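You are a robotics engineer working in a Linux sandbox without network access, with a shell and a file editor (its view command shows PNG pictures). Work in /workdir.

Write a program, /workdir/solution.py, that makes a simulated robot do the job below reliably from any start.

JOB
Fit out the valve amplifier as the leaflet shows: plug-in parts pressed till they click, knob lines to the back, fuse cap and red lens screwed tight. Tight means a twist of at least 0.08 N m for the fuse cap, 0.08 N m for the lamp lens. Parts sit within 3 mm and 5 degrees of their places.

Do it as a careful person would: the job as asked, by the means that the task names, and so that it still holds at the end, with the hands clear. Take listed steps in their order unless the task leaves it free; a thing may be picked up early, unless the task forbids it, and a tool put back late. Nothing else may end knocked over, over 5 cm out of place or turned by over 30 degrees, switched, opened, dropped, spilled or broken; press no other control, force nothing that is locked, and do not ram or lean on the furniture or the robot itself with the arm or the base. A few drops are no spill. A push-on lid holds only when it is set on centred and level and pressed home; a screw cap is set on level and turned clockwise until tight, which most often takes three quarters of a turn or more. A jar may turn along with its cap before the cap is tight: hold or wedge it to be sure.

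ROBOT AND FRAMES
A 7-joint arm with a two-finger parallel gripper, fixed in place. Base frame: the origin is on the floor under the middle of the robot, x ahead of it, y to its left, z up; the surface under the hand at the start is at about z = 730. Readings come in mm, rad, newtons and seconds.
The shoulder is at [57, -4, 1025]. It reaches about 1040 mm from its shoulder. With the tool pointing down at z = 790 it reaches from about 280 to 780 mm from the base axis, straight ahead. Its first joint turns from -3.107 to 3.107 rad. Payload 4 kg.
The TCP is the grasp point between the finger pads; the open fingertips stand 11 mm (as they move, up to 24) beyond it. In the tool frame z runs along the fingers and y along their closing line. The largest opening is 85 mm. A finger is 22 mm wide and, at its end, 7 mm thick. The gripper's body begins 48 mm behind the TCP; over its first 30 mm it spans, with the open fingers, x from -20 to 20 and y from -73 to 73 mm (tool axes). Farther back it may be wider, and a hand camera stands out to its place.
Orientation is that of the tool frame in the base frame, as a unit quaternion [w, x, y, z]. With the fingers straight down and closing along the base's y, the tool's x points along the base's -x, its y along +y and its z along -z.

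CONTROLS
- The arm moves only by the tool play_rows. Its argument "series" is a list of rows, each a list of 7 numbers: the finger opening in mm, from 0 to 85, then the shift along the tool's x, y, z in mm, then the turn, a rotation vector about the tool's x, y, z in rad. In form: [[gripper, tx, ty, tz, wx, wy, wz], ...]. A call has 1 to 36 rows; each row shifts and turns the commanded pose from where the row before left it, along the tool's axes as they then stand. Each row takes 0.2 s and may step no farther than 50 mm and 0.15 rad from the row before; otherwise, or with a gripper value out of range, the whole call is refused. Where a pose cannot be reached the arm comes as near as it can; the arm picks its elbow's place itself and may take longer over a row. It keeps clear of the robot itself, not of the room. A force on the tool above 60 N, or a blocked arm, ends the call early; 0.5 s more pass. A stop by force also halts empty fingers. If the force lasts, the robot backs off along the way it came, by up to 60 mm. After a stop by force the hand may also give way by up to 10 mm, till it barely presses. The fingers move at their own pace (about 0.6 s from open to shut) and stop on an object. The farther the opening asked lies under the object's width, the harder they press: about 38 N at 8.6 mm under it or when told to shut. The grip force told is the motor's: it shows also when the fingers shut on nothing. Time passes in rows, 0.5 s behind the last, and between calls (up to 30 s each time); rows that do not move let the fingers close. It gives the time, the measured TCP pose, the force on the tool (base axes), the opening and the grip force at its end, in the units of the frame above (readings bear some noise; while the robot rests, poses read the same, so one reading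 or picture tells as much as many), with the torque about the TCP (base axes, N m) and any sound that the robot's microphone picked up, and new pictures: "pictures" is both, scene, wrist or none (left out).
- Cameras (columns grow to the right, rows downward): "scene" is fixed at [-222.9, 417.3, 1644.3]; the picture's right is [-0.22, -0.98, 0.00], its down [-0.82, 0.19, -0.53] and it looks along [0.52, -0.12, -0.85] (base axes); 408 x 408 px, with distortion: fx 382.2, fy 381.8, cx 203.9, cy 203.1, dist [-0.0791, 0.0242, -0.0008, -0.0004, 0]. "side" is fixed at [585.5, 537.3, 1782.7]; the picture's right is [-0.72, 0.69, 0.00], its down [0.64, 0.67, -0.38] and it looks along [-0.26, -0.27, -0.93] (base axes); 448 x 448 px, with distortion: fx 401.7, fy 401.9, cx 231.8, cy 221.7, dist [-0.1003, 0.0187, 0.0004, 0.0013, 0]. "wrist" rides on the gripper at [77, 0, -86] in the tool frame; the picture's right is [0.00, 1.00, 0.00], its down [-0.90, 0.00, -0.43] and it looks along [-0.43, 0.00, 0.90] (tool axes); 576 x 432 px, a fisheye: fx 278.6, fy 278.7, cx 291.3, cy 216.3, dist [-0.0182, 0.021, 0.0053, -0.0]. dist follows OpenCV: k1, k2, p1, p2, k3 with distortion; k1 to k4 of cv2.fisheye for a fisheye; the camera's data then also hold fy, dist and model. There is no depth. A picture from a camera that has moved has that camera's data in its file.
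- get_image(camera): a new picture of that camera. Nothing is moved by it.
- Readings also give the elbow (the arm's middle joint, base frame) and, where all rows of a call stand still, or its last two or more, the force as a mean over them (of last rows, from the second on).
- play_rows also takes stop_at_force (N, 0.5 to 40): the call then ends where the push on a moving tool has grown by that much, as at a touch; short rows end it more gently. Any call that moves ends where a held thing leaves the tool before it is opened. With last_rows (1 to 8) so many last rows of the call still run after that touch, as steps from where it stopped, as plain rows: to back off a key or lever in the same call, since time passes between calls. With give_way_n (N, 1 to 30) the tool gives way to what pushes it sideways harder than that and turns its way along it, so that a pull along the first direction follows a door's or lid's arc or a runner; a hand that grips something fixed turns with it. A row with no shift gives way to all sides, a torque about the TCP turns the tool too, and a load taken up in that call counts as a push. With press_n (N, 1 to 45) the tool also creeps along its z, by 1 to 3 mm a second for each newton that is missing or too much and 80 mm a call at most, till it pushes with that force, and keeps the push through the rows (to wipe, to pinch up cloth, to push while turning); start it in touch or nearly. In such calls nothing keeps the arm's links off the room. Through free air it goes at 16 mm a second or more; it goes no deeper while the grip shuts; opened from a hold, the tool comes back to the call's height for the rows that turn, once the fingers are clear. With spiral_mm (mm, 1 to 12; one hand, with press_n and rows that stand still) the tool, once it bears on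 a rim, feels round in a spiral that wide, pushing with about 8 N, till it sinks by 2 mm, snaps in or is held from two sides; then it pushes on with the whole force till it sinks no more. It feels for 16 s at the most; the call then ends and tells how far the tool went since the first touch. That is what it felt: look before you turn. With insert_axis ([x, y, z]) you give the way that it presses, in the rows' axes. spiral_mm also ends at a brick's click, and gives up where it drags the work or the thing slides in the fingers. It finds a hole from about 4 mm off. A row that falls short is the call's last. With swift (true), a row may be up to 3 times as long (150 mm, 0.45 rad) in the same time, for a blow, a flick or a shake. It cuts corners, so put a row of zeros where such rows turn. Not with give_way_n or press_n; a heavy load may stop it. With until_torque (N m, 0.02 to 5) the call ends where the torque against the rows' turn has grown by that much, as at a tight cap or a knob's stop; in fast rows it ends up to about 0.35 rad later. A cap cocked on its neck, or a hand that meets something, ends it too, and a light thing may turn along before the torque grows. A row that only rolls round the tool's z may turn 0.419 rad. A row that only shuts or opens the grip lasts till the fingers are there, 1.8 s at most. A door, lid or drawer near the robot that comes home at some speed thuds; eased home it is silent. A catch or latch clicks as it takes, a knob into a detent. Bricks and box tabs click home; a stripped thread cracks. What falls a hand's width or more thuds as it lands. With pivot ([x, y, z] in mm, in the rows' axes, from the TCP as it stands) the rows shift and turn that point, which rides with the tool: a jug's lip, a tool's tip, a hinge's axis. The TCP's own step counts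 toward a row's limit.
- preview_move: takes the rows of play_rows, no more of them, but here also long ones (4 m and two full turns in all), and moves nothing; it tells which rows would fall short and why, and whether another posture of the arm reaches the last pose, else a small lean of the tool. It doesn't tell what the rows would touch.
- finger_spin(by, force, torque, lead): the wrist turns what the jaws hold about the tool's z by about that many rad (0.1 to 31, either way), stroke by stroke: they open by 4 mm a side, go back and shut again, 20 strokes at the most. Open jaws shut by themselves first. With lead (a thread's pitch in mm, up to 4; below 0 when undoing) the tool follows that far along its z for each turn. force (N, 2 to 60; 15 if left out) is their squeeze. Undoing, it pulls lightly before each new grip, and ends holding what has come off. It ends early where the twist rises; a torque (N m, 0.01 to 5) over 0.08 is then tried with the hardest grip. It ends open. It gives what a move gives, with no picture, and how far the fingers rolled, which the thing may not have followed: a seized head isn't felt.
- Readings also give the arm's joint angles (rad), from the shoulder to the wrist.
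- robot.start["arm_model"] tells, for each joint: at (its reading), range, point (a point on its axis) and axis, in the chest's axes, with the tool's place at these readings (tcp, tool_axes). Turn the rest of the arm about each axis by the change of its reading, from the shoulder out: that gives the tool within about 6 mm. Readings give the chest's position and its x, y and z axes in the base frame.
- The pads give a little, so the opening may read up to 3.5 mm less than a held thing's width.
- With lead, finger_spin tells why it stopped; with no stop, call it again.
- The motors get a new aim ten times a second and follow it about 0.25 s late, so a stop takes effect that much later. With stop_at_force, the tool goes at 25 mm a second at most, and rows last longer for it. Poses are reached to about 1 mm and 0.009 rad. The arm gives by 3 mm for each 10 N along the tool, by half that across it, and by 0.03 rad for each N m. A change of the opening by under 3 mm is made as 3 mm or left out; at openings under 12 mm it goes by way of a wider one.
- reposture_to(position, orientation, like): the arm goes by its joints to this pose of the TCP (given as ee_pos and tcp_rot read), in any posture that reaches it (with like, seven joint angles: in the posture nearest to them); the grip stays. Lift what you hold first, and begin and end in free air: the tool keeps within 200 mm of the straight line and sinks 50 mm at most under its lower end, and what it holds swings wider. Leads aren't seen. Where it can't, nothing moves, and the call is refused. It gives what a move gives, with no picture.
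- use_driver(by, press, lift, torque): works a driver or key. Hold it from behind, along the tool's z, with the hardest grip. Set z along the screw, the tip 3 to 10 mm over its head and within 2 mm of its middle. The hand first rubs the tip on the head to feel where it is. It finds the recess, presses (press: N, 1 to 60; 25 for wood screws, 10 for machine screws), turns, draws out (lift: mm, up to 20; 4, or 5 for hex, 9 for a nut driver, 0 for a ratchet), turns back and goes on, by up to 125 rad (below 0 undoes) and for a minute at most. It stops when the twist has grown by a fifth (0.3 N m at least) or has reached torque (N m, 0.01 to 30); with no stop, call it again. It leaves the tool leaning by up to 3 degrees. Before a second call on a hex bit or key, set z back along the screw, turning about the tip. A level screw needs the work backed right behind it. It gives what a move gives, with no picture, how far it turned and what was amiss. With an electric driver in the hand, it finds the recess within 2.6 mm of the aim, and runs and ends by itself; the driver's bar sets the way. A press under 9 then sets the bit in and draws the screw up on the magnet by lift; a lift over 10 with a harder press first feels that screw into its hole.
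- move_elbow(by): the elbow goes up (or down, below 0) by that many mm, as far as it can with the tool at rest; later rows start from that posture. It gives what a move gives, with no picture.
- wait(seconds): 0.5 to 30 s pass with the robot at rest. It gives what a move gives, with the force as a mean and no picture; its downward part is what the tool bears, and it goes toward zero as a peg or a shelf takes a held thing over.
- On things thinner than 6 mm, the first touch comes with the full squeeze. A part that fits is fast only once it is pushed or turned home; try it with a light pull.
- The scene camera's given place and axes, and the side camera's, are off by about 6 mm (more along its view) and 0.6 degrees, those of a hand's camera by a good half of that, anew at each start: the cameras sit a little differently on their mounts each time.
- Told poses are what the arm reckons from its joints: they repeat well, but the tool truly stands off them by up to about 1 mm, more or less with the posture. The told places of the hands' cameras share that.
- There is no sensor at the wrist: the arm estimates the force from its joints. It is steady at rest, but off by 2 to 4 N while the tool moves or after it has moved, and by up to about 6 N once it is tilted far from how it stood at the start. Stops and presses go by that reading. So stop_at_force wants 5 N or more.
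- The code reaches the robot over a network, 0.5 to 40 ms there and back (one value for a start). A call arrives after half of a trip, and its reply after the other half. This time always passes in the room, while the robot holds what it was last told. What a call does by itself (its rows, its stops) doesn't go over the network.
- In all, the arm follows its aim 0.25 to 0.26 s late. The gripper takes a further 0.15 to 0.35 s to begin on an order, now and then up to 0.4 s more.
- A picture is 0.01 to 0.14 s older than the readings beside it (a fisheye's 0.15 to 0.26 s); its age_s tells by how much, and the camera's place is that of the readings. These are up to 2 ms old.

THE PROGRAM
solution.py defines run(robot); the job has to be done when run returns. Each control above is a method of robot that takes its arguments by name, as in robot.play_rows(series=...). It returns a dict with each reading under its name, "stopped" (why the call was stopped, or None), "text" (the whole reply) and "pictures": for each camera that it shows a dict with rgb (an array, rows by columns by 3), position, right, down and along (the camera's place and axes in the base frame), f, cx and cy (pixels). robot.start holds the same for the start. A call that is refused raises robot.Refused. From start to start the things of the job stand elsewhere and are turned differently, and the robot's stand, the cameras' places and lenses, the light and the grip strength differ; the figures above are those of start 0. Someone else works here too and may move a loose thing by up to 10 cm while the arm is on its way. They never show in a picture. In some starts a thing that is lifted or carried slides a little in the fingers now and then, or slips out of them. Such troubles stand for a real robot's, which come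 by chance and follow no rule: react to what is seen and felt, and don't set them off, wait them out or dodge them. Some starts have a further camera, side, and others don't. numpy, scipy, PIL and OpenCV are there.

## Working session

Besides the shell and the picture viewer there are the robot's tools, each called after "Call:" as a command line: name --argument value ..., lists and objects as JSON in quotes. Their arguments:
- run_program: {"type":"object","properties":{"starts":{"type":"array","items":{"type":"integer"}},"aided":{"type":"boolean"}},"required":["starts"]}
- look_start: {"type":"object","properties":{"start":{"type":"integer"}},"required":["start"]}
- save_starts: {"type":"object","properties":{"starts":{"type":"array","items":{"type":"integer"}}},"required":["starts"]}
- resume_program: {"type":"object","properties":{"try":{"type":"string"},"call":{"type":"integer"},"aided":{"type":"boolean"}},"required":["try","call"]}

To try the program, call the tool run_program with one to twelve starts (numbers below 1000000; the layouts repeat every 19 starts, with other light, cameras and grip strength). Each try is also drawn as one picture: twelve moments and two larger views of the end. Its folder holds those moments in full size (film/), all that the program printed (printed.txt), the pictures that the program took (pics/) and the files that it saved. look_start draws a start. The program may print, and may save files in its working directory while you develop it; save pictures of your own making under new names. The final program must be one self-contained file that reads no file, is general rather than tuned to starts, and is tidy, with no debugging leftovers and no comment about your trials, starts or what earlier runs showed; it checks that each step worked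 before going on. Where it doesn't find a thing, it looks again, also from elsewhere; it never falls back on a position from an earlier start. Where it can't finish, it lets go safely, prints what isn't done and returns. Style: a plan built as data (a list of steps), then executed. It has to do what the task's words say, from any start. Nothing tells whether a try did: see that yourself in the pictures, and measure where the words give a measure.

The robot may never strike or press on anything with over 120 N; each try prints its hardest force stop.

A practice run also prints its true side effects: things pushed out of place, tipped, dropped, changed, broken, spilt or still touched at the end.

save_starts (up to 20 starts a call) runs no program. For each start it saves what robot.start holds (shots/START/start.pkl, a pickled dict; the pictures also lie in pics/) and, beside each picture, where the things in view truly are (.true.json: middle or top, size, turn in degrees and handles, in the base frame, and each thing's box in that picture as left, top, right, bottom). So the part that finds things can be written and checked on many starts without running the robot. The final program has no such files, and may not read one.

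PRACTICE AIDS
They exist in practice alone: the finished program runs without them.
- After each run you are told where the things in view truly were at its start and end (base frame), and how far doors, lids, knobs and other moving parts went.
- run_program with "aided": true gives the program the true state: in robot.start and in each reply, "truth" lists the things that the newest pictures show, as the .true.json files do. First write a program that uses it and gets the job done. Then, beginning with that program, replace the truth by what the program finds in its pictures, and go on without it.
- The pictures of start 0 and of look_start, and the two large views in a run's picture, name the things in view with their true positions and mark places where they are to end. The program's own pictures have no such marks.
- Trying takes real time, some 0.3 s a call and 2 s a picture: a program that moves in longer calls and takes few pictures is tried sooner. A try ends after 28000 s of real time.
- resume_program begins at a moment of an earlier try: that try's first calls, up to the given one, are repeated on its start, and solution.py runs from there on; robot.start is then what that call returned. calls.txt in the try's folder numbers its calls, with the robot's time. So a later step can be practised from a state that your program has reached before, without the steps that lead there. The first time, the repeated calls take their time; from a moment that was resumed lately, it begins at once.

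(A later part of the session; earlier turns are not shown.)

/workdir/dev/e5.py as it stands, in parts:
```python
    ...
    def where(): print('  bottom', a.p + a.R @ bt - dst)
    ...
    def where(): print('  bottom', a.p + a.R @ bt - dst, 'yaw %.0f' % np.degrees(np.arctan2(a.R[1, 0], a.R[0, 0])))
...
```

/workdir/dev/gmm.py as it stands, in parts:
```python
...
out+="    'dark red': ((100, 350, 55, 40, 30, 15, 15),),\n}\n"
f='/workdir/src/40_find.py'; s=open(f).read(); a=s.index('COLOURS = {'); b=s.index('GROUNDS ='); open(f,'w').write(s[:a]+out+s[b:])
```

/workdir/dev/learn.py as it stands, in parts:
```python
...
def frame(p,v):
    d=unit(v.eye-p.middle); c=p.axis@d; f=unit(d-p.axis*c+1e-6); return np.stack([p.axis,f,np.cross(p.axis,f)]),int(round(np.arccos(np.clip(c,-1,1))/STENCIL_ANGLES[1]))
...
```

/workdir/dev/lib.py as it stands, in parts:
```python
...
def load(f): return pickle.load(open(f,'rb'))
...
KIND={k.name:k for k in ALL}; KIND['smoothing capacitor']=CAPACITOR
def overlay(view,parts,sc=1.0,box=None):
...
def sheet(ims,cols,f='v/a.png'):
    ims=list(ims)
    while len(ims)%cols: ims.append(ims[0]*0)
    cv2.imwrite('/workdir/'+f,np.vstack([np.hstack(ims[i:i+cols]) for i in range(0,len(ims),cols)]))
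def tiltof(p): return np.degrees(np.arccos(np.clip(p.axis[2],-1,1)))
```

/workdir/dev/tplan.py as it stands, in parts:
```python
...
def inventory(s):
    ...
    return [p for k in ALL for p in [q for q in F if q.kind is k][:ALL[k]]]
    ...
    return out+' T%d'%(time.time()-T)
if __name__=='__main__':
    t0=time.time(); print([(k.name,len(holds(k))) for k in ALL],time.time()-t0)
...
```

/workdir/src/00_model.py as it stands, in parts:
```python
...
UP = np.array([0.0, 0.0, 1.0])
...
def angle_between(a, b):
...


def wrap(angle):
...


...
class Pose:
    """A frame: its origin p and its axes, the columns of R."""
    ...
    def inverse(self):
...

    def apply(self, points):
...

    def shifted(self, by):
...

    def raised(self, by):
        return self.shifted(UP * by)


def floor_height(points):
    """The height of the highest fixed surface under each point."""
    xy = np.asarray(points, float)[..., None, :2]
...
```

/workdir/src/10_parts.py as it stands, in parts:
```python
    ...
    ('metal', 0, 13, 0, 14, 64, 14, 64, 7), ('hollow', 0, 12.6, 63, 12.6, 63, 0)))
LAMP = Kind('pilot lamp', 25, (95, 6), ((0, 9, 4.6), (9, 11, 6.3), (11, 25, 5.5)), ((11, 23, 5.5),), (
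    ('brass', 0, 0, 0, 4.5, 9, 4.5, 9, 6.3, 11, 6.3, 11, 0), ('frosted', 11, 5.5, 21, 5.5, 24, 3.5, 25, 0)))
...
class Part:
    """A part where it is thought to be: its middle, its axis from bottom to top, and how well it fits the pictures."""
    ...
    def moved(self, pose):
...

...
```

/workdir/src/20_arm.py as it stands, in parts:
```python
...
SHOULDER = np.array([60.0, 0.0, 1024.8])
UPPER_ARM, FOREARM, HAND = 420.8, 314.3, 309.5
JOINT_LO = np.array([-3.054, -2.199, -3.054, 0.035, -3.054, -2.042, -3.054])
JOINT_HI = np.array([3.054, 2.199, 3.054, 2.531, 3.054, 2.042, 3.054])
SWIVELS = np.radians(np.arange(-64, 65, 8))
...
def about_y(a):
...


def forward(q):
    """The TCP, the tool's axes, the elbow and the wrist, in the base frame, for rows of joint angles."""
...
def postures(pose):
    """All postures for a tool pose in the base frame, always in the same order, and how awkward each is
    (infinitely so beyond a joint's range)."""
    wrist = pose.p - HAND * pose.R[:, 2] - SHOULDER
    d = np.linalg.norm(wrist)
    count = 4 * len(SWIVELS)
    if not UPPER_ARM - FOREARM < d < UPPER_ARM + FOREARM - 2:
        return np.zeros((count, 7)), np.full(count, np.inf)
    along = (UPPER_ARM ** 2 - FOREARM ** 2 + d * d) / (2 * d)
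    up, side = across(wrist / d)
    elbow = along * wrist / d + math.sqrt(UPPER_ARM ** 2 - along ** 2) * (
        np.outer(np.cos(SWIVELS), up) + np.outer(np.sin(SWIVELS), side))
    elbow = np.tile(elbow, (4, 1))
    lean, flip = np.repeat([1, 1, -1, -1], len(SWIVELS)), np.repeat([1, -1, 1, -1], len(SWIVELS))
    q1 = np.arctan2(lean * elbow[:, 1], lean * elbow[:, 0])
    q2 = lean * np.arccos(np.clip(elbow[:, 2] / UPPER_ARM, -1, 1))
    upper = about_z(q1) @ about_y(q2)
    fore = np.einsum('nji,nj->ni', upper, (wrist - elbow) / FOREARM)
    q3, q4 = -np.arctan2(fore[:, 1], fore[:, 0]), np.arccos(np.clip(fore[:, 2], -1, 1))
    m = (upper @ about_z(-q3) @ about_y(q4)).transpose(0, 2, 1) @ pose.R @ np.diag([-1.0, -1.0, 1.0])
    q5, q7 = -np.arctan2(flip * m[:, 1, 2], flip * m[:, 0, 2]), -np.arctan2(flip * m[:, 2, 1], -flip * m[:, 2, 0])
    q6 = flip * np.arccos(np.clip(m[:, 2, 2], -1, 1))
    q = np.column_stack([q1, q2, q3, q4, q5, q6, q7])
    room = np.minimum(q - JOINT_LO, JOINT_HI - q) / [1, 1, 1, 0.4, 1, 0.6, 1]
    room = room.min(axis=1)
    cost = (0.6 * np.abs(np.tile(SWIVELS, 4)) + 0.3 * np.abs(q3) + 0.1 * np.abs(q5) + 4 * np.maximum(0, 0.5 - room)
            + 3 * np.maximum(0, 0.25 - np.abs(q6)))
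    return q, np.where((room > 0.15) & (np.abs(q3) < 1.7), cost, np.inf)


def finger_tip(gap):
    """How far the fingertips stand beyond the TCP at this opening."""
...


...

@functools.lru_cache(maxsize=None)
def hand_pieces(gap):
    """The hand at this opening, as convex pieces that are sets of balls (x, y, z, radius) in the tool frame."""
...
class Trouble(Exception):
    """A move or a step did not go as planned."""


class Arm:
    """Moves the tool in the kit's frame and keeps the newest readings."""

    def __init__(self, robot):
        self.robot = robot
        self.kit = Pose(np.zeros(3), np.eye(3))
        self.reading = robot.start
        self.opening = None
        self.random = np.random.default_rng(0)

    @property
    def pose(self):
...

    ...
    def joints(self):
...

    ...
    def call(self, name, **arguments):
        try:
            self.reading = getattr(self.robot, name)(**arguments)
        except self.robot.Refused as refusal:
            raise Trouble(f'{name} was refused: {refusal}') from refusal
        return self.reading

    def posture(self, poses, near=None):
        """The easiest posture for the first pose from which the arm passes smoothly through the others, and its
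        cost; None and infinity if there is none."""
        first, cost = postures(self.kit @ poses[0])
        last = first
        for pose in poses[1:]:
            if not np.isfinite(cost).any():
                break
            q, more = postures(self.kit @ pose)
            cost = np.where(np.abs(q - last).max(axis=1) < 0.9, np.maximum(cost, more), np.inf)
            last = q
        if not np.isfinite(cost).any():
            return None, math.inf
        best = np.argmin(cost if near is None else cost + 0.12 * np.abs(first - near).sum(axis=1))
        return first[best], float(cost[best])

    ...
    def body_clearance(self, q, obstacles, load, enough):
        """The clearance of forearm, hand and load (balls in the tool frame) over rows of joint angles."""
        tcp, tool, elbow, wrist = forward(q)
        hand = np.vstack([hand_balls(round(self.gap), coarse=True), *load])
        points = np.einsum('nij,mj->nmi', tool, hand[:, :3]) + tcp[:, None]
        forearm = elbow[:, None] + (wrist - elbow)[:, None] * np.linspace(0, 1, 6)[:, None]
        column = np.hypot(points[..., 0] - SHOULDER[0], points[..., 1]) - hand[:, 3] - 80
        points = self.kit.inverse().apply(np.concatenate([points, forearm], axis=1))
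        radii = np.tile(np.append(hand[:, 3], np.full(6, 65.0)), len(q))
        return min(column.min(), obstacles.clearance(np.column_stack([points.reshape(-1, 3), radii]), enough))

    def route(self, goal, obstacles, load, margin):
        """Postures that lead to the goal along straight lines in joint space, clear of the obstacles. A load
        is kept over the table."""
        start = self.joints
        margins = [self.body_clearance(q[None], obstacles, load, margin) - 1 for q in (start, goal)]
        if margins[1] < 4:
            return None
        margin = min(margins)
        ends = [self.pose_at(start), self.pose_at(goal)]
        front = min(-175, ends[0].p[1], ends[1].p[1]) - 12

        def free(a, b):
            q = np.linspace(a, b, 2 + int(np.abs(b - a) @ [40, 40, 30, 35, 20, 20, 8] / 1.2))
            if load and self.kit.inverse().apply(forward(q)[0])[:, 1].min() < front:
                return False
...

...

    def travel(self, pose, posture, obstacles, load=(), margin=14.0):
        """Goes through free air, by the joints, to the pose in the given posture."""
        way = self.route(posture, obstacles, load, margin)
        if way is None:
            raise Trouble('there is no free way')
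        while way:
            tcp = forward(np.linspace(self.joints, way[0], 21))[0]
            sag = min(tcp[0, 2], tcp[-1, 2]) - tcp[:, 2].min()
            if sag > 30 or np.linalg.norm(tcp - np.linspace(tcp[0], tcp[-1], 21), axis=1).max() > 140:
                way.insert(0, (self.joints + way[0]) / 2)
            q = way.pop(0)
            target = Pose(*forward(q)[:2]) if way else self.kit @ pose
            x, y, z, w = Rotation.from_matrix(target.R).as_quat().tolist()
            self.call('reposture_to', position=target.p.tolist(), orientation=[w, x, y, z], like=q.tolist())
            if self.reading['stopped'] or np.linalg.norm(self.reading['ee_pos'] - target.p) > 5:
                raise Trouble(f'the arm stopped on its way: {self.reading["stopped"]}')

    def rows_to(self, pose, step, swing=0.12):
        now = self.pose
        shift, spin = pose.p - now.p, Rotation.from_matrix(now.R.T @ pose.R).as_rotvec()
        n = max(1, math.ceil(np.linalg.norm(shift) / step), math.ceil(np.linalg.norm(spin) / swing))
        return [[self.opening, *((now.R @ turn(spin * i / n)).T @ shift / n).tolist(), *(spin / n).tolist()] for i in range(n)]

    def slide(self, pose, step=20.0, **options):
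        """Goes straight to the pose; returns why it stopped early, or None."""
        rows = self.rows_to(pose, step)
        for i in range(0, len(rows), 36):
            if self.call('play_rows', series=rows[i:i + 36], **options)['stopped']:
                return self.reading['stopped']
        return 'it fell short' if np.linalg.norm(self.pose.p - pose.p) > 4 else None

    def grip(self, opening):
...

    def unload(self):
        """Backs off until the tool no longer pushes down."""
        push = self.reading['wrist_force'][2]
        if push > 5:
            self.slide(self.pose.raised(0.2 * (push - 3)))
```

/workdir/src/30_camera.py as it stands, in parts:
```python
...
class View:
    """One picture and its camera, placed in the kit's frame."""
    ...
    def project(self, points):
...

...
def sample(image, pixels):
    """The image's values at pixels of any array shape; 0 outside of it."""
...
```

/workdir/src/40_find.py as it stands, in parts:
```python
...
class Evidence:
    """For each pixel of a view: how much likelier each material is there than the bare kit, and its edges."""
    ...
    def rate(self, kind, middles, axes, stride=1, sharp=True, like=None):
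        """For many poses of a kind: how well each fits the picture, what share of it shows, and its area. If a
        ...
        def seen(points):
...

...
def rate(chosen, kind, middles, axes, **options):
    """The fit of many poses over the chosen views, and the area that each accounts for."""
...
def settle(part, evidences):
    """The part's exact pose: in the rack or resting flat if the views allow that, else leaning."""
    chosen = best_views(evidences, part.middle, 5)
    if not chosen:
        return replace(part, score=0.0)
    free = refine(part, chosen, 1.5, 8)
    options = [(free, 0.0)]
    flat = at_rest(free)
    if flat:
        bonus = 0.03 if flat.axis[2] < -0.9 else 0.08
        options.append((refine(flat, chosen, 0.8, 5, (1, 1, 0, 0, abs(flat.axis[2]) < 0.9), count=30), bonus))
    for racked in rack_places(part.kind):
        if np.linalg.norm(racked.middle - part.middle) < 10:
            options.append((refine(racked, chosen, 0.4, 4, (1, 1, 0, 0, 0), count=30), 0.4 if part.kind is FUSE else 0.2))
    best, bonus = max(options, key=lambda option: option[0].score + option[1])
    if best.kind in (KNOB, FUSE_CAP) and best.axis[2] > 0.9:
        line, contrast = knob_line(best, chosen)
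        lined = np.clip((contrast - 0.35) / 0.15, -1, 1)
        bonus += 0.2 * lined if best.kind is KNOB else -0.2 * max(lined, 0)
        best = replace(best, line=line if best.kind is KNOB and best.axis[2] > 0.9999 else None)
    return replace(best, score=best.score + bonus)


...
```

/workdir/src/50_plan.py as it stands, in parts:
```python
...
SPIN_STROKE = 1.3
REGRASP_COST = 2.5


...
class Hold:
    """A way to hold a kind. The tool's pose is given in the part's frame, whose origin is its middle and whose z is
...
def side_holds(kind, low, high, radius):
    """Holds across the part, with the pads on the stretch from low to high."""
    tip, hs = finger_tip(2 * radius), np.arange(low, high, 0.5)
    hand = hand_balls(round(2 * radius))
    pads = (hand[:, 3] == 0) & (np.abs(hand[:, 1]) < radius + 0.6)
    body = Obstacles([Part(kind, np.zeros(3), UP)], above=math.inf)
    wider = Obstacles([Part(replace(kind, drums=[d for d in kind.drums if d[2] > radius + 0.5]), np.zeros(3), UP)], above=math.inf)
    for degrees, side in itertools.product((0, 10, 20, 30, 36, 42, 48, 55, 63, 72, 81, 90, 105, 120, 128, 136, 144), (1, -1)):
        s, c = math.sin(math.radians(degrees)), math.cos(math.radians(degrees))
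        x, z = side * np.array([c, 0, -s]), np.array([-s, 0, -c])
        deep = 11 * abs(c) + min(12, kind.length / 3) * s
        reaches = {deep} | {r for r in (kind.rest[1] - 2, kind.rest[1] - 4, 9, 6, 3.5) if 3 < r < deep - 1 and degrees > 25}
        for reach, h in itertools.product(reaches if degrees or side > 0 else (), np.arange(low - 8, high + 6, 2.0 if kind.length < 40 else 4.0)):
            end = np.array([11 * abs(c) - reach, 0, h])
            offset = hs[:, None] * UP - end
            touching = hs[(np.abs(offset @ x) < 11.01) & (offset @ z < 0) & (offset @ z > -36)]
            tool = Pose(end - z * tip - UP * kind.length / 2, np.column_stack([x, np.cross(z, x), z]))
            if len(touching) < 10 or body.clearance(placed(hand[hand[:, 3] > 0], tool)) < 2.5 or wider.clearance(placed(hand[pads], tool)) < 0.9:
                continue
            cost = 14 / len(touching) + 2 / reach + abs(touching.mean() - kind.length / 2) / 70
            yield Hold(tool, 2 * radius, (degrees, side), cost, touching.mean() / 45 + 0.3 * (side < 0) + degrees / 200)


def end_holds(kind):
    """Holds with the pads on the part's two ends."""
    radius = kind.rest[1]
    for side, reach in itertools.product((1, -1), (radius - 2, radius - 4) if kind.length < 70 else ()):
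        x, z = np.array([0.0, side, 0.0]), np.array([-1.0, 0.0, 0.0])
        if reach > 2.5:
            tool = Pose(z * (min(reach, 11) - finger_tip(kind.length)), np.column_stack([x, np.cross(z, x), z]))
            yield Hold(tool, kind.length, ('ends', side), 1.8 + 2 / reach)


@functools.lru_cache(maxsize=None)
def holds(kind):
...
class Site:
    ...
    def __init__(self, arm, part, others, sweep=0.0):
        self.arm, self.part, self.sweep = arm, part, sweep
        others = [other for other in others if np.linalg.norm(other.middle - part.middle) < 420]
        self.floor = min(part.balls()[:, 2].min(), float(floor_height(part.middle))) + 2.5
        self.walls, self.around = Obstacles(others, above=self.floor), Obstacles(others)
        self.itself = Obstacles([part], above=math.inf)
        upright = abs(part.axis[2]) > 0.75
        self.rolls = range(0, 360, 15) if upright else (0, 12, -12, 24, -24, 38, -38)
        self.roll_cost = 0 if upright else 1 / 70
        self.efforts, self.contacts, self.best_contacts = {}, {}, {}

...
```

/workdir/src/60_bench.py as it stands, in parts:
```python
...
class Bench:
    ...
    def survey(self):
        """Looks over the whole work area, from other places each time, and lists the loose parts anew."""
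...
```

View /workdir/v/a.png

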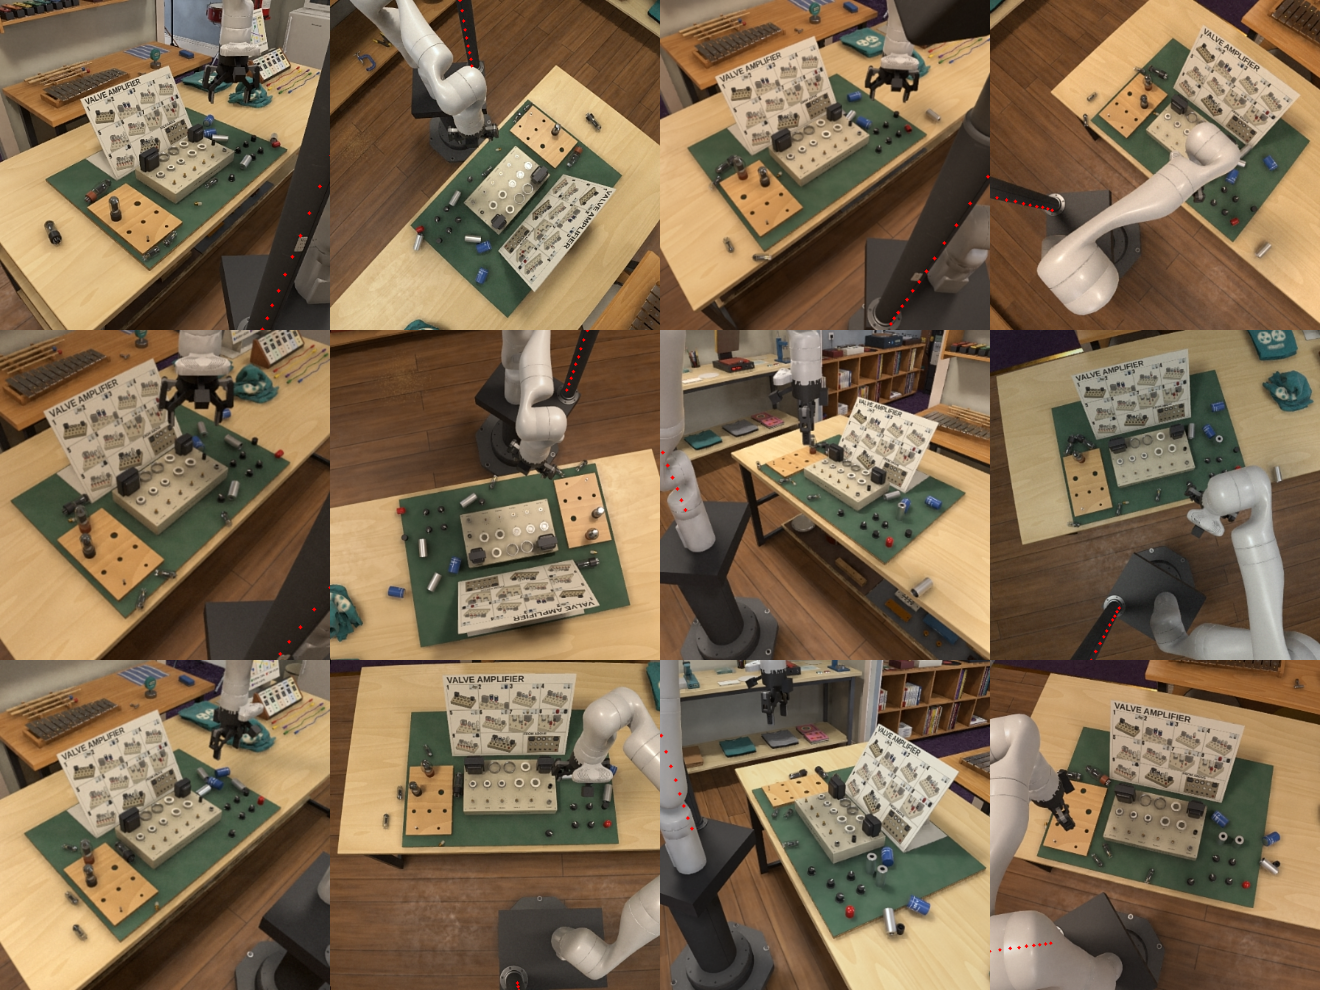

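```bash
cd /workdir && export OMP_NUM_THREADS=1
cat >> dev/lib.py <<'EOF'
def records(run):
    out=[]
    with open(f'/workdir/runs/{run}/pics.pkl','rb') as f:
        while True:
            try: out.append(pickle.load(f))
            except EOFError: return out
def view_of(r):
    p=dict(r['pic']); p['rgb']=cv2.imdecode(p['rgb'],1)
    return View(p,Pose(*r['kit']),r['mount'] and Pose(*r['mount']),r['gap'])
def held_of(r): return Part(KIND[r['held'][0]],r['held'][1],r['held'][2]).moved(Pose(*r['pose']))
EOF
cat > /tmp/a.py <<'EOF'
exec(open('/workdir/dev/lib.py').read())
R=[r for r in records('016_start3') if r['tag']=='hold']; print(len(R))
ims=[];seen=collections.Counter()
for r in R:
    k=r['held'][0]; seen[k]+=1
    if seen[k]>2: continue
    v=view_of(r); p=held_of(r)
    im=overlay(v,[p],1.0); im[v.free==0]=im[v.free==0]//2+np.array([60,0,0],np.uint8)
    ims.append(cv2.resize(im[150:432,140:440],None,fx=1.0,fy=1.0))
sheet(ims,5)
EOF
python /tmp/a.py
```

```text
46
```

View /workdir/v/a.png

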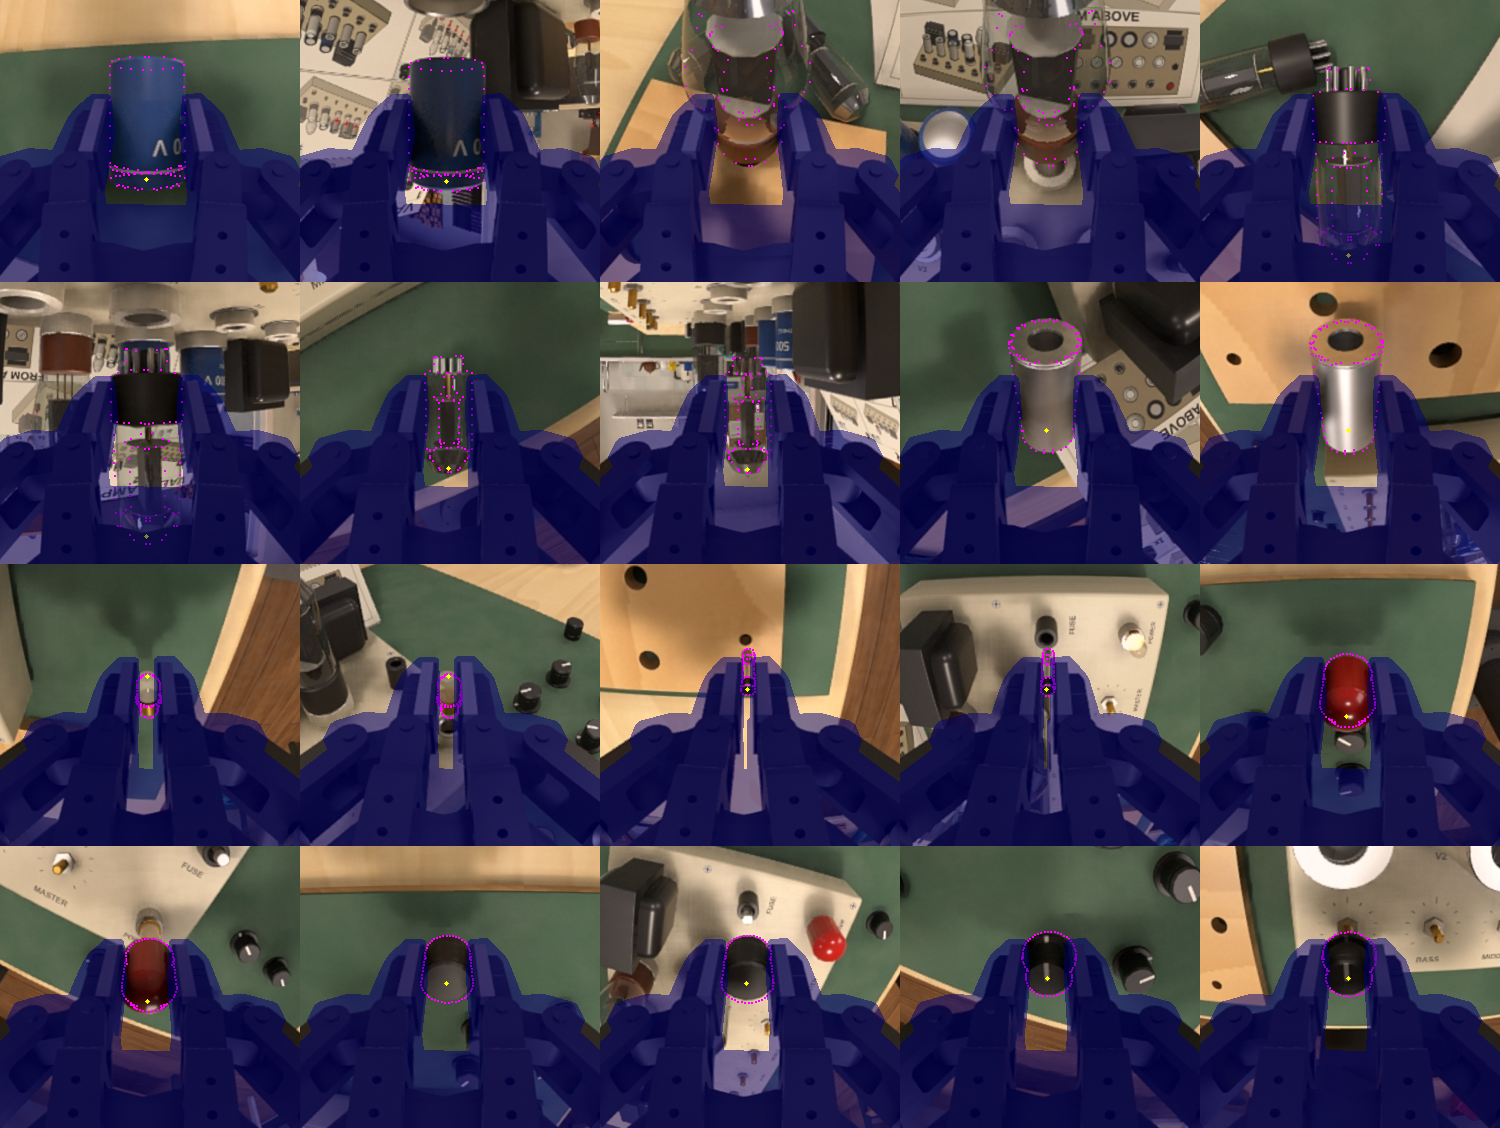

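```bash
cd /workdir && export OMP_NUM_THREADS=1 && cat > /tmp/a.py <<'EOF'
exec(open('/workdir/dev/tplan.py').read().split("if __name__")[0])
ims=[]
for s,c in ((0,(-183,10)),(4,(-183,10)),(1,(-184,-2)),(5,(-386,-91)),(14,(481,204)),(14,(-384,-146))):
    vs,T,kit=survey(s); L=inventory(s); p=min(L,key=lambda p:np.hypot(*(p.middle[:2]-c)))
    sh=kit.inverse().apply(SHOULDER)
    print(s,p.kind.name,p.middle,'az %.0f tilt %.0f'%(math.degrees(math.atan2(p.axis[1],p.axis[0])),tiltof(p)),'shoulder',sh,'dist %.0f'%np.linalg.norm((p.middle-sh)[:2]),'bearing %.0f'%math.degrees(math.atan2(*(p.middle-sh)[1::-1])))
    t=min(T,key=lambda t:np.linalg.norm(t['k']-p.middle)); print('   true',t['k'],t['tilt'])
    v=min(vs,key=lambda v:np.linalg.norm((v.eye-p.middle)[:2])+1000*(sample(v.free,v.project(p.middle[None]))[0]<1))
    ims.append(overlay(v,[p],box=(p.middle,170,400)))
sheet(ims,3)
EOF
python /tmp/a.py
```

```text
0 power valve [-182.82    5.74  758.  ] az 79 tilt 92 shoulder [  12.3  -491.14 1024.78] dist 534 bearing 111
   true [-182.64    7.73  757.98] 92
4 power valve [-183.66   16.9   758.  ] az 85 tilt 92 shoulder [ 168.49 -524.71 1024.97] dist 646 bearing 123
   true [-184.55   17.92  758.17] 92
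1 pilot lamp [-184.99   -2.97  748.  ] az 25 tilt 95 shoulder [ -39.41 -592.1  1024.93] dist 607 bearing 104
   true [-186.14   -2.82  748.13] 95
5 pilot lamp [-386.84  -91.81  736.  ] az -79 tilt 95 shoulder [ -37.51 -493.61 1024.66] dist 532 bearing 131
   true [-386.94  -92.08  735.86] 96
14 capacitor [481.3  204.78 747.5 ] az -47 tilt 90 shoulder [-136.42 -542.23 1024.95] dist 969 bearing 50
   true [482.47 204.92 748.15] 90
14 pilot lamp [-384.33 -146.95  742.5 ] az 0 tilt 180 shoulder [-136.42 -542.23 1024.95] dist 467 bearing 122
   true [-384.9  -145.72  742.15] 180
```

View /workdir/v/a.png

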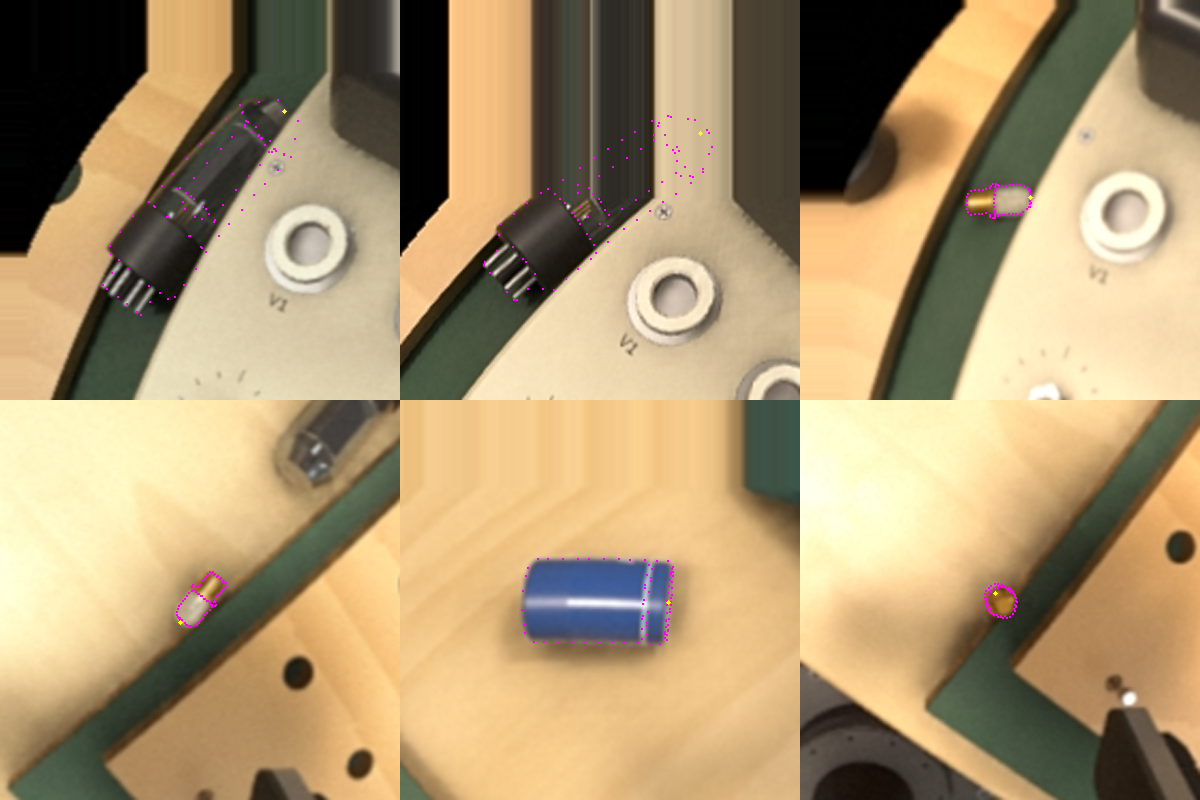

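```bash
cd /workdir && export OMP_NUM_THREADS=1 && cat > src/45_inhand.py <<'EOF'


def fit_in_hand(held, tool, evidence):
    """The held part, in the tool's frame, where the picture shows it. It can only have slid or turned between the pads."""
    pivot = np.array([0, 0, finger_tip(evidence.view.gap) - 10])

    def poses(values):
        turns = about_y(values[:, 2] / 30)
        return pivot + turns @ (held.middle - pivot) + values[:, [0, 3, 1]], turns @ held.axis

    def score(values, **options):
        middles, axes = poses(values)
        fit, _ = rate([(evidence, 1.0)], held.kind, tool.apply(middles), axes @ tool.R.T, **options)
        return fit - 0.04 * np.log1p((values ** 2).sum(axis=1) / 9)

    steps = np.arange(-12, 12.1, 1.5)
    values = np.array(list(itertools.product(steps, steps, 2 * steps, [0.0])))
    values = values[np.argsort(-score(values, stride=4))[:12]]
    random, best = np.random.default_rng(2), np.zeros((1, 4))
    for spread in (1.5, 1.2, 1.0, 0.8, 0.6, 0.4, 0.3):
        values = np.vstack([values, best])
        values = np.vstack([values, *(values + spread * random.standard_normal(values.shape) * [1, 1, 1, 0.3] for _ in range(12))])
        fits = score(values)
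        values = values[np.argsort(-fits)[:10]]
    (middle,), (axis,) = poses(values.mean(axis=0, keepdims=True))
    return replace(held, middle=middle, axis=axis, score=float(fits.max()))
EOF
cat > dev/thand.py <<'EOF'
exec(open('/workdir/dev/lib.py').read())
from multiprocessing import Pool
def truth(r,p):
    kit=Pose(*r['kit']); T=[dict(t,k=kit.inverse().apply(t['centre'])) for t in r['truth'] or [] if t['name'].endswith(p.kind.name)]
    return min(T,key=lambda t:np.linalg.norm(t['k']-p.middle),default=None)
def ang(a,b): return math.degrees(wrap(math.atan2(a[0],a[2])-math.atan2(b[0],b[2])))
def one(r):
    v=view_of(r); tool=Pose(*r['pose']); h=Part(KIND[r['held'][0]],r['held'][1],r['held'][2]); e=Evidence(v)
    t0=time.time(); g=fit_in_hand(h,tool,e); t1=time.time()-t0; t=truth(r,h.moved(tool))
    h2=replace(h,middle=about_y(0.2)@(h.middle-[0,0,12])+[3,0,16],axis=about_y(0.2)@h.axis); g2=fit_in_hand(h2,tool,e)
    tm=tool.inverse().apply(t['k']) if t else h.middle*np.nan
    return '%-15s sl %4.0f sc %.2f d %s a %5.1f | err %s tilt %5.1f/%s | pert %s %5.1f'%(h.kind.name,ang(h.axis,[0,0,-1]),g.score,(g.middle-h.middle)[::2].round(1),ang(g.axis,h.axis),(g.middle-tm)[::2].round(1),tiltof(g.moved(tool)),t and t['tilt'],(g2.middle-g.middle)[::2].round(1),ang(g2.axis,g.axis))
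if __name__=='__main__':
    R=[r for run in sys.argv[1:] for r in records(run) if r['tag']=='hold']
    with Pool(2) as P:
        for o in P.imap(one,R): print(o)
EOF
time python dev/thand.py 016_start3
```

```text
capacitor       sl   55 sc 1.22 d [-0.  -0.5] a  -0.0 | err [-0.4 -0. ] tilt  89.9/90 | pert [-0.1  1. ]   5.1
capacitor       sl   55 sc 0.77 d [0.1 1.2] a   1.1 | err [-0.4  2. ] tilt   1.1/0 | pert [0.2 1.3]   9.8
capacitor       sl  -72 sc 0.77 d [-1.6  0.5] a   0.9 | err [-0.1  1.5] tilt  89.1/89 | pert [-1.   2.1]  -1.7
capacitor       sl  -72 sc 1.06 d [-2.3  2. ] a   1.0 | err [-1.4  2. ] tilt   0.9/1 | pert [-0.7  1.2]  -1.6
capacitor       sl   36 sc 0.85 d [-1.6  1.8] a  -0.8 | err [0.1 1. ] tilt   0.6/0 | pert [-1.2  2. ]   2.6
capacitor       sl   36 sc 0.96 d [-1.9  1.2] a  -0.1 | err [-0.7 -0.1] tilt   0.3/0 | pert [-2.9  5.5]   5.5
rectifier valve sl  -63 sc 0.66 d [ 0.9 -0.4] a  -0.0 | err [-0.2  0.4] tilt   0.3/0 | pert [3.1 1.7]   6.6
rectifier valve sl  -63 sc 0.28 d [1.  0.2] a  -0.9 | err [0.2 1. ] tilt   1.1/0 | pert [ 1.6 -1.6]   0.7
power valve     sl   55 sc 0.85 d [-2.9  2.8] a   1.6 | err [-0.2  1.7] tilt  92.2/91 | pert [-0.7  1.2]   0.9
power valve     sl   55 sc 0.29 d [-3.2  2.3] a   0.3 | err [-0.4  1.3] tilt   0.1/1 | pert [-1.   1.2]   0.3
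power valve     sl   42 sc 0.84 d [-4.7  4.9] a   4.8 | err [-3.8  3.9] tilt  94.2/92 | pert [-0.8  1.2]   1.4
power valve     sl   42 sc 0.18 d [-1.  3.] a   5.8 | err [1.  2.1] tilt   5.7/2 | pert [-1.5  3.9]   7.9
small valve     sl   63 sc 0.90 d [-0.9 -1. ] a  -2.2 | err [ 0.2 -1. ] tilt  87.8/90 | pert [-0.3  0.4]  -0.2
small valve     sl   63 sc 0.27 d [-2.  -0.1] a   1.0 | err [-0.6  0.6] tilt   0.9/0 | pert [-0.8  0.7]  -0.4
small valve     sl   55 sc 0.71 d [ 0.2 -0.8] a   0.2 | err [-0.5 -0.5] tilt  89.9/89 | pert [-0.5  1.2]   1.7
small valve     sl   30 sc 0.43 d [-0.8  3.8] a   8.8 | err [-0.8  4.1] tilt  99.0/90 | pert [-1.   1.3]   1.0
small valve     sl   30 sc 0.04 d [ 0.2 -0.1] a   1.9 | err [-1.5  1.3] tilt   1.7/1 | pert [-1.2  1.2]   2.7
small valve     sl   72 sc 0.83 d [-0.9  0.4] a  -1.8 | err [-0.7  0.6] tilt  88.2/89 | pert [-0.6  0.7]  -1.5
small valve     sl   72 sc 0.24 d [-0.4 -0.3] a  -1.0 | err [ 0.3 -0.7] tilt   0.8/2 | pert [-0.7  1.6]   1.7
valve shield    sl  105 sc 0.73 d [ 1.5 -2.3] a   1.3 | err [ 1.2 -2. ] tilt  91.3/90 | pert [ 0.3 -0.4]   0.1
valve shield    sl  105 sc 0.64 d [-0.9 -4.6] a  10.8 | err [-0.2 -4. ] tilt 100.5/90 | pert [-3.5 -4.5]  12.1
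valve shield    sl   36 sc 1.13 d [0.5 1.1] a   0.2 | err [0.  0.9] tilt  90.1/89 | pert [-1.9  2.9]   6.0
valve shield    sl   36 sc -0.21 d [ 21.1 -13.7] a -44.0 | err [ 21.1 -14.7] tilt  43.9/1 | pert [-19.5  20.5]  66.8
valve shield    sl  -72 sc 0.31 d [-0.6 -0.9] a  -0.3 | err [ 0.4 -0.3] tilt  90.1/90 | pert [0.1 0.1]   0.2
valve shield    sl   63 sc 0.88 d [-2.5 -0.1] a  -3.0 | err [-1.1  1.8] tilt  86.8/90 | pert [-2.6  4.5]   0.3
valve shield    sl   63 sc 0.62 d [-0.7 -1.6] a  -3.0 | err [0.7 0.2] tilt   3.0/0 | pert [ 3.  -5.3]   0.1
valve shield    sl   48 sc 0.21 d [ 0.2 -0.4] a  -5.0 | err [ 0.3 -1.2] tilt   5.0/0 | pert [-0.8  4.6]  19.4
valve shield    sl   48 sc -0.02 d [ 2.9 -0.9] a  15.1 | err [ 2.9 -1.7] tilt  15.1/0 | pert [-1.5  5. ]  -4.6
pilot lamp      sl  -81 sc 1.04 d [1.  0.7] a  -2.1 | err [-0.1 -0. ] tilt  94.6/95 | pert [-3.1  3.7]  -3.1
pilot lamp      sl  -81 sc 0.46 d [1.6 0.9] a   1.9 | err [ 0.9 -0.7] tilt   1.8/4 | pert [-7.4  8.3] -14.0
fuse            sl    0 sc 0.40 d [ 0.4 13.9] a -26.8 | err [-0.5 15. ] tilt  26.6/1 | pert [3.7 1.6]  18.2
fuse            sl    0 sc 0.30 d [9.4 7.4] a -10.5 | err [8.5 7.8] tilt  10.6/1 | pert [ 0.9 -1.8]  -0.7
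lamp lens       sl    0 sc 0.92 d [-3.4 12.8] a -44.7 | err [-4.9 14.1] tilt  44.8/0 | pert [-1.3  2.6]  19.1
lamp lens       sl    0 sc 0.78 d [-0.4 -0.7] a   2.5 | err [-0.3  1.2] tilt   2.6/0 | pert [ 0.1 -0.2]   0.9
fuse cap        sl    0 sc 1.13 d [-1.9  2.9] a  -3.8 | err [-1.8  2.6] tilt   3.9/0 | pert [-2.4  2.7]  13.2
fuse cap        sl    0 sc 1.01 d [-2.6  4. ] a  -5.1 | err [-2.8  3.3] tilt   5.0/0 | pert [-1.2  1.6]   0.8
control knob    sl    0 sc 1.09 d [-2.   2.6] a  -6.4 | err [-1.5  3.9] tilt   6.6/1 | pert [-0.6  0.9]   1.2
control knob    sl    0 sc 0.92 d [-1.6 -0. ] a -35.5 | err [-1.3  1.1] tilt  35.6/0 | pert [-0.1 -0. ]   0.2
control knob    sl    0 sc 0.84 d [-0.9  1.2] a  -4.2 | err [-113.9  -23.4] tilt   4.0/0 | pert [-1.8  2.4]  -0.9
control knob    sl    0 sc 0.92 d [-1.7 -0.4] a -35.7 | err [ 32.2 -30.2] tilt  35.5/0 | pert [-0.2  0.3]   0.1
control knob    sl    0 sc 1.05 d [-1.6  1.3] a  -4.3 | err [-1.3  2.6] tilt   3.9/2 | pert [-0.3  0.6]   0.2
control knob    sl    0 sc 0.80 d [-0.6 -1.6] a -35.8 | err [-0.6 -0.3] tilt  35.9/2 | pert [-0.1  0.3]  -0.3
control knob    sl    0 sc 1.07 d [-1.   1.3] a  -3.5 | err [ 41.8 -22.9] tilt   3.4/0 | pert [-1.7  2.8]  -0.3
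control knob    sl    0 sc 0.79 d [-0.7 -1. ] a -34.5 | err [ -0.9 -23.4] tilt  34.4/0 | pert [-0.9  1.3]  -0.4
control knob    sl    0 sc 1.03 d [-1.7  1.5] a  -5.4 | err [-0.   2.6] tilt   5.7/1 | pert [-0.6  0.8]  -0.7
control knob    sl    0 sc 0.84 d [-1.7 -1.3] a -34.9 | err [-1.  -0.4] tilt  35.0/0 | pert [ 0.1 -0.1]  -0.1
real	0m13.533s
user	0m24.852s
sys	0m0.747s
```

```bash
cd /workdir && mv src/45_inhand.py dev/inhand0.py && python - <<'EOF'
import re
def sub(f, a, b, count=1):
    s=open(f).read(); assert a in s, (f,a); open(f,'w').write(s.replace(a,b,count))
f='src/20_arm.py'
sub(f,"UPPER_ARM, FOREARM, HAND = 420.8, 314.3, 309.5\n","UPPER_ARM, FOREARM, HAND = 420.8, 314.3, 309.5\nMAST, MAST_ROOM = np.array([-62.0, 156.0]), 110.0\n")
sub(f,"""    cost = (0.6 * np.abs(np.tile(SWIVELS, 4)) + 0.3 * np.abs(q3) + 0.1 * np.abs(q5) + 4 * np.maximum(0, 0.5 - room)
            + 3 * np.maximum(0, 0.25 - np.abs(q6)))
    return q, np.where((room > 0.15) & (np.abs(q3) < 1.7), cost, np.inf)
""","""    from_mast = np.linalg.norm(np.linspace(elbow, wrist, 5)[..., :2] + SHOULDER[:2] - MAST, axis=-1).min(axis=0) - MAST_ROOM
    cost = (0.6 * np.abs(np.tile(SWIVELS, 4)) + 0.3 * np.abs(q3) + 0.1 * np.abs(q5) + 4 * np.maximum(0, 0.5 - room)
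            + 3 * np.maximum(0, 0.25 - np.abs(q6)) + np.maximum(0, 1.5 - from_mast / 40))
    return q, np.where((room > 0.15) & (np.abs(q3) < 1.7) & (from_mast > 20), cost, np.inf)
""")
sub(f,'''    """A move or a step did not go as planned."""
''','''    """A move or a step did not go as planned."""


class Refusal(Trouble):
    """The robot would not make a move."""
''')
sub(f,"        self.random = np.random.default_rng(0)\n","        self.barred = []  # tool poses that have proved not to work\n        self.random = np.random.default_rng(0)\n")
sub(f,"raise Trouble(f'{name} was refused: {refusal}') from refusal","raise Refusal(f'{name} was refused: {refusal}') from refusal")
sub(f,"""        first, cost = postures(self.kit @ poses[0])
""","""        if any(pose.near(barred, 12, 0.13) for pose in poses for barred in self.barred):
            return None, math.inf
        first, cost = postures(self.kit @ poses[0])
""")
sub(f,"""        points = self.kit.inverse().apply(np.concatenate([points, forearm], axis=1))
""","""        mast = np.linalg.norm(forearm[..., :2] - MAST, axis=-1) - MAST_ROOM
        points = self.kit.inverse().apply(np.concatenate([points, forearm], axis=1))
""")
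sub(f,"return min(column.min(), obstacles","return min(column.min(), mast.min(), obstacles")
sub(f,"        if margins[1] < 4:\n","        if min(margins) < 3:\n")
s=open(f).read(); i=s.index("    def travel("); j=s.index("    def rows_to(")
s=s[:i]+'''    def travel(self, pose, posture, obstacles, load=(), margin=14.0):
        """Goes through free air, by the joints, to the pose in the given posture."""
        for _ in range(8):
            if self.body_clearance(self.joints[None], obstacles, load, margin) > 6 or self.slide(self.pose.raised(15), stop_at_force=12):
                break
        way = self.route(posture, obstacles, load, margin)
        while way:
            q = way[0]
            tcp = forward(np.linspace(self.joints, q, 21))[0]
            sag = min(tcp[0, 2], tcp[-1, 2]) - tcp[:, 2].min()
            direct = sag < 30 and np.linalg.norm(tcp - np.linspace(tcp[0], tcp[-1], 21), axis=1).max() < 140
            if direct and self.swing(Pose(*forward(q)[:2]) if way[1:] else self.kit @ pose, q):
                way.pop(0)
            else:
                way = [(self.joints + q) / 2, *way] if np.abs(q - self.joints).max() > 0.25 and len(way) < 10 else None
        if way is None:
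            self.barred.append(pose)
            raise Trouble('there is no free way')

    def swing(self, target, q):
        """Moves the joints to a pose in the base frame. Returns whether the robot agreed to."""
        x, y, z, w = Rotation.from_matrix(target.R).as_quat().tolist()
        try:
            self.call('reposture_to', position=target.p.tolist(), orientation=[w, x, y, z], like=q.tolist())
        except Refusal:
            return False
        if self.reading['stopped'] or np.linalg.norm(self.reading['ee_pos'] - target.p) > 5:
            raise Trouble(f'the arm stopped on its way: {self.reading["stopped"]}')
        return True

'''+s[j:s.index("\n    def unload(")]
open(f,'w').write(s)
sub('src/00_model.py',"""        return self.shifted(UP * by)
""","""        return self.shifted(UP * by)

    def near(self, other, distance, angle):
        return np.linalg.norm(self.p - other.p) < distance and np.trace(self.R.T @ other.R) > 1 + 2 * math.cos(angle)
""")
f='src/40_find.py'
sub(f,"""        bonus = 0.03 if flat.axis[2] < -0.9 else 0.08
""","""        alike = angle_between(flat.axis, free.axis) < 0.09 and abs(flat.middle[2] - free.middle[2]) < 3.5
        bonus = 0.03 if flat.axis[2] < -0.9 else 0.08
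        options[0] = (free, -0.2 * alike)
""")
f='src/10_parts.py'
sub(f,"((11, 23, 5.5),), (","((11, 23, 5.5), (6, 14, 6.3), (1, 8, 4.5)), (")
f='src/50_plan.py'
sub(f,"REGRASP_COST = 2.5\n","")
sub(f,"105, 120, 128, 136, 144), (1, -1))","105, 120, 128, 136, 144, 160, 180), (1, -1))")
sub(f,"reaches if degrees or side > 0 else ()","reaches if degrees % 180 or side > 0 else ()")
s=open(f).read(); i=s.index("def end_holds("); j=s.index("@functools.lru_cache(maxsize=None)\ndef holds")
s=s[:i]+'''def end_holds(kind):
    """Holds with the pads on the part's two ends."""
    radius = kind.rest[1]
    reaches = {min(reach, 11) for reach in (radius - 2, radius - 3.3, radius / 2.5) if reach > 2.5 and kind.length < 70}
    for side, reach, aside in itertools.product((1, -1), reaches, (0, 4, -4, 7.5, -7.5)):
        x, z = np.array([0.0, side, 0.0]), np.array([-1.0, 0.0, 0.0])
        tool = Pose(z * (reach - finger_tip(kind.length)) + x * aside, np.column_stack([x, np.cross(z, x), z]))
        yield Hold(tool, kind.length, ('ends', side), 1.8 + 2 / reach + abs(aside) / radius)


'''+s[j:]
open(f,'w').write(s)
sub(f,"(0, 12, -12, 24, -24, 38, -38)","(0, 10, -10, 20, -20, 30, -30, 42, -42, 55, -55, 65, -65)")
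EOF
export OMP_NUM_THREADS=1; python dev/tplan.py 0 4 1 5 14
```

```text
[('capacitor', 2120), ('rectifier valve', 979), ('power valve', 2504), ('small valve', 2106), ('valve shield', 3042), ('pilot lamp', 1224), ('fuse', 2373), ('lamp lens', 2555), ('fuse cap', 2036), ('control knob', 334)] 6.155195951461792
0: | capa 105/2.8>36/3.2 | capa -63/3.5 | valv 48/4.3 | valv 105/2.7>42/3.6 (8s) | valv FAIL -182,5,758 t91 (28s) | valv -81/4.3 (11s) | valv 55/4.1 (11s) | valv 42/5.5 | shie 72/3.8 | shie 10/3.9 (4s) | shie -72/2.2>30/3.5 (54s) | lamp 30/4.2 | fuse 0/3.2 (4s) | lens -72/2.8>0/2.5 | cap 0/2.8 | knob 0/2.2 | knob 0/2.2 | knob 0/2.2 | knob 0/2.2 | knob 0/2.2 T140
4: | capa 36/3.1 | capa -72/4.1 | valv 10/4.0 | valv 36/3.7 | valv FAIL -183,16,758 t91 (18s) | valv 36/3.4 | valv ends/4.2>63/3.6 (5s) | valv -81/4.2 | shie -81/3.9 | shie -81/4.4 (22s) | shie 55/3.5 | lamp 48/6.4 (8s) | fuse 0/3.2 (4s) | lens 0/2.5 | cap 0/2.8 | knob 0/2.2 | knob 0/2.2 | knob 0/2.2 | knob 0/2.2 | knob 0/2.2 T71
1: | capa -72/4.2 | capa 36/3.3 | valv -63/4.5 | valv 63/4.1 | valv 36/3.7 | valv -81/5.4 (7s) | valv 30/3.2 | valv -72/4.3 (5s) | shie -81/4.2 (16s) | shie 72/6.2 (41s) | shie 72/3.7 | lamp 105/3.5>30/4.2 (28s) | fuse 0/3.2 (5s) | lens -72/2.7>0/2.5 (5s) | cap 0/2.8 | knob 0/2.2 | knob 0/2.2 | knob 0/2.2 | knob 0/2.2 | knob 0/2.2 T118
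5: | capa 30/3.3 | capa -72/4.3 (6s) | valv 72/5.0 | valv 42/3.8 | valv 63/3.9 | valv -81/4.0 (9s) | valv -81/4.7 (8s) | valv -72/4.9 (35s) | shie 55/3.4 | shie 36/3.6 | shie 30/3.5 | lamp FAIL -386,-91,736 t94 | fuse 0/3.2 (7s) | lens 0/2.5 | cap 120/2.6>-72/2.7>0/2.8 (4s) | knob 0/2.2 | knob 0/2.2 | knob 0/2.2 | knob 0/2.2 | knob 0/2.2 T85
14: | capa ends/4.1>55/3.4 | capa -90/3.5>36/3.0 (17s) | valv -63/4.5 | valv 36/3.7 | valv -72/4.2 | valv -81/5.3 (17s) | valv 42/3.4 | valv -81/5.7>48/3.6 (12s) | shie -81/3.9 | shie 42/3.6 | shie 48/3.4 | lamp 136/3.8>48/4.9 (10s) | fuse 0/3.2 (4s) | lens -72/3.0>0/2.5 | cap 0/2.8 | knob 0/2.2 | knob 0/2.2 | knob 0/2.2 | knob 0/2.2 | knob 0/2.2 T76
```

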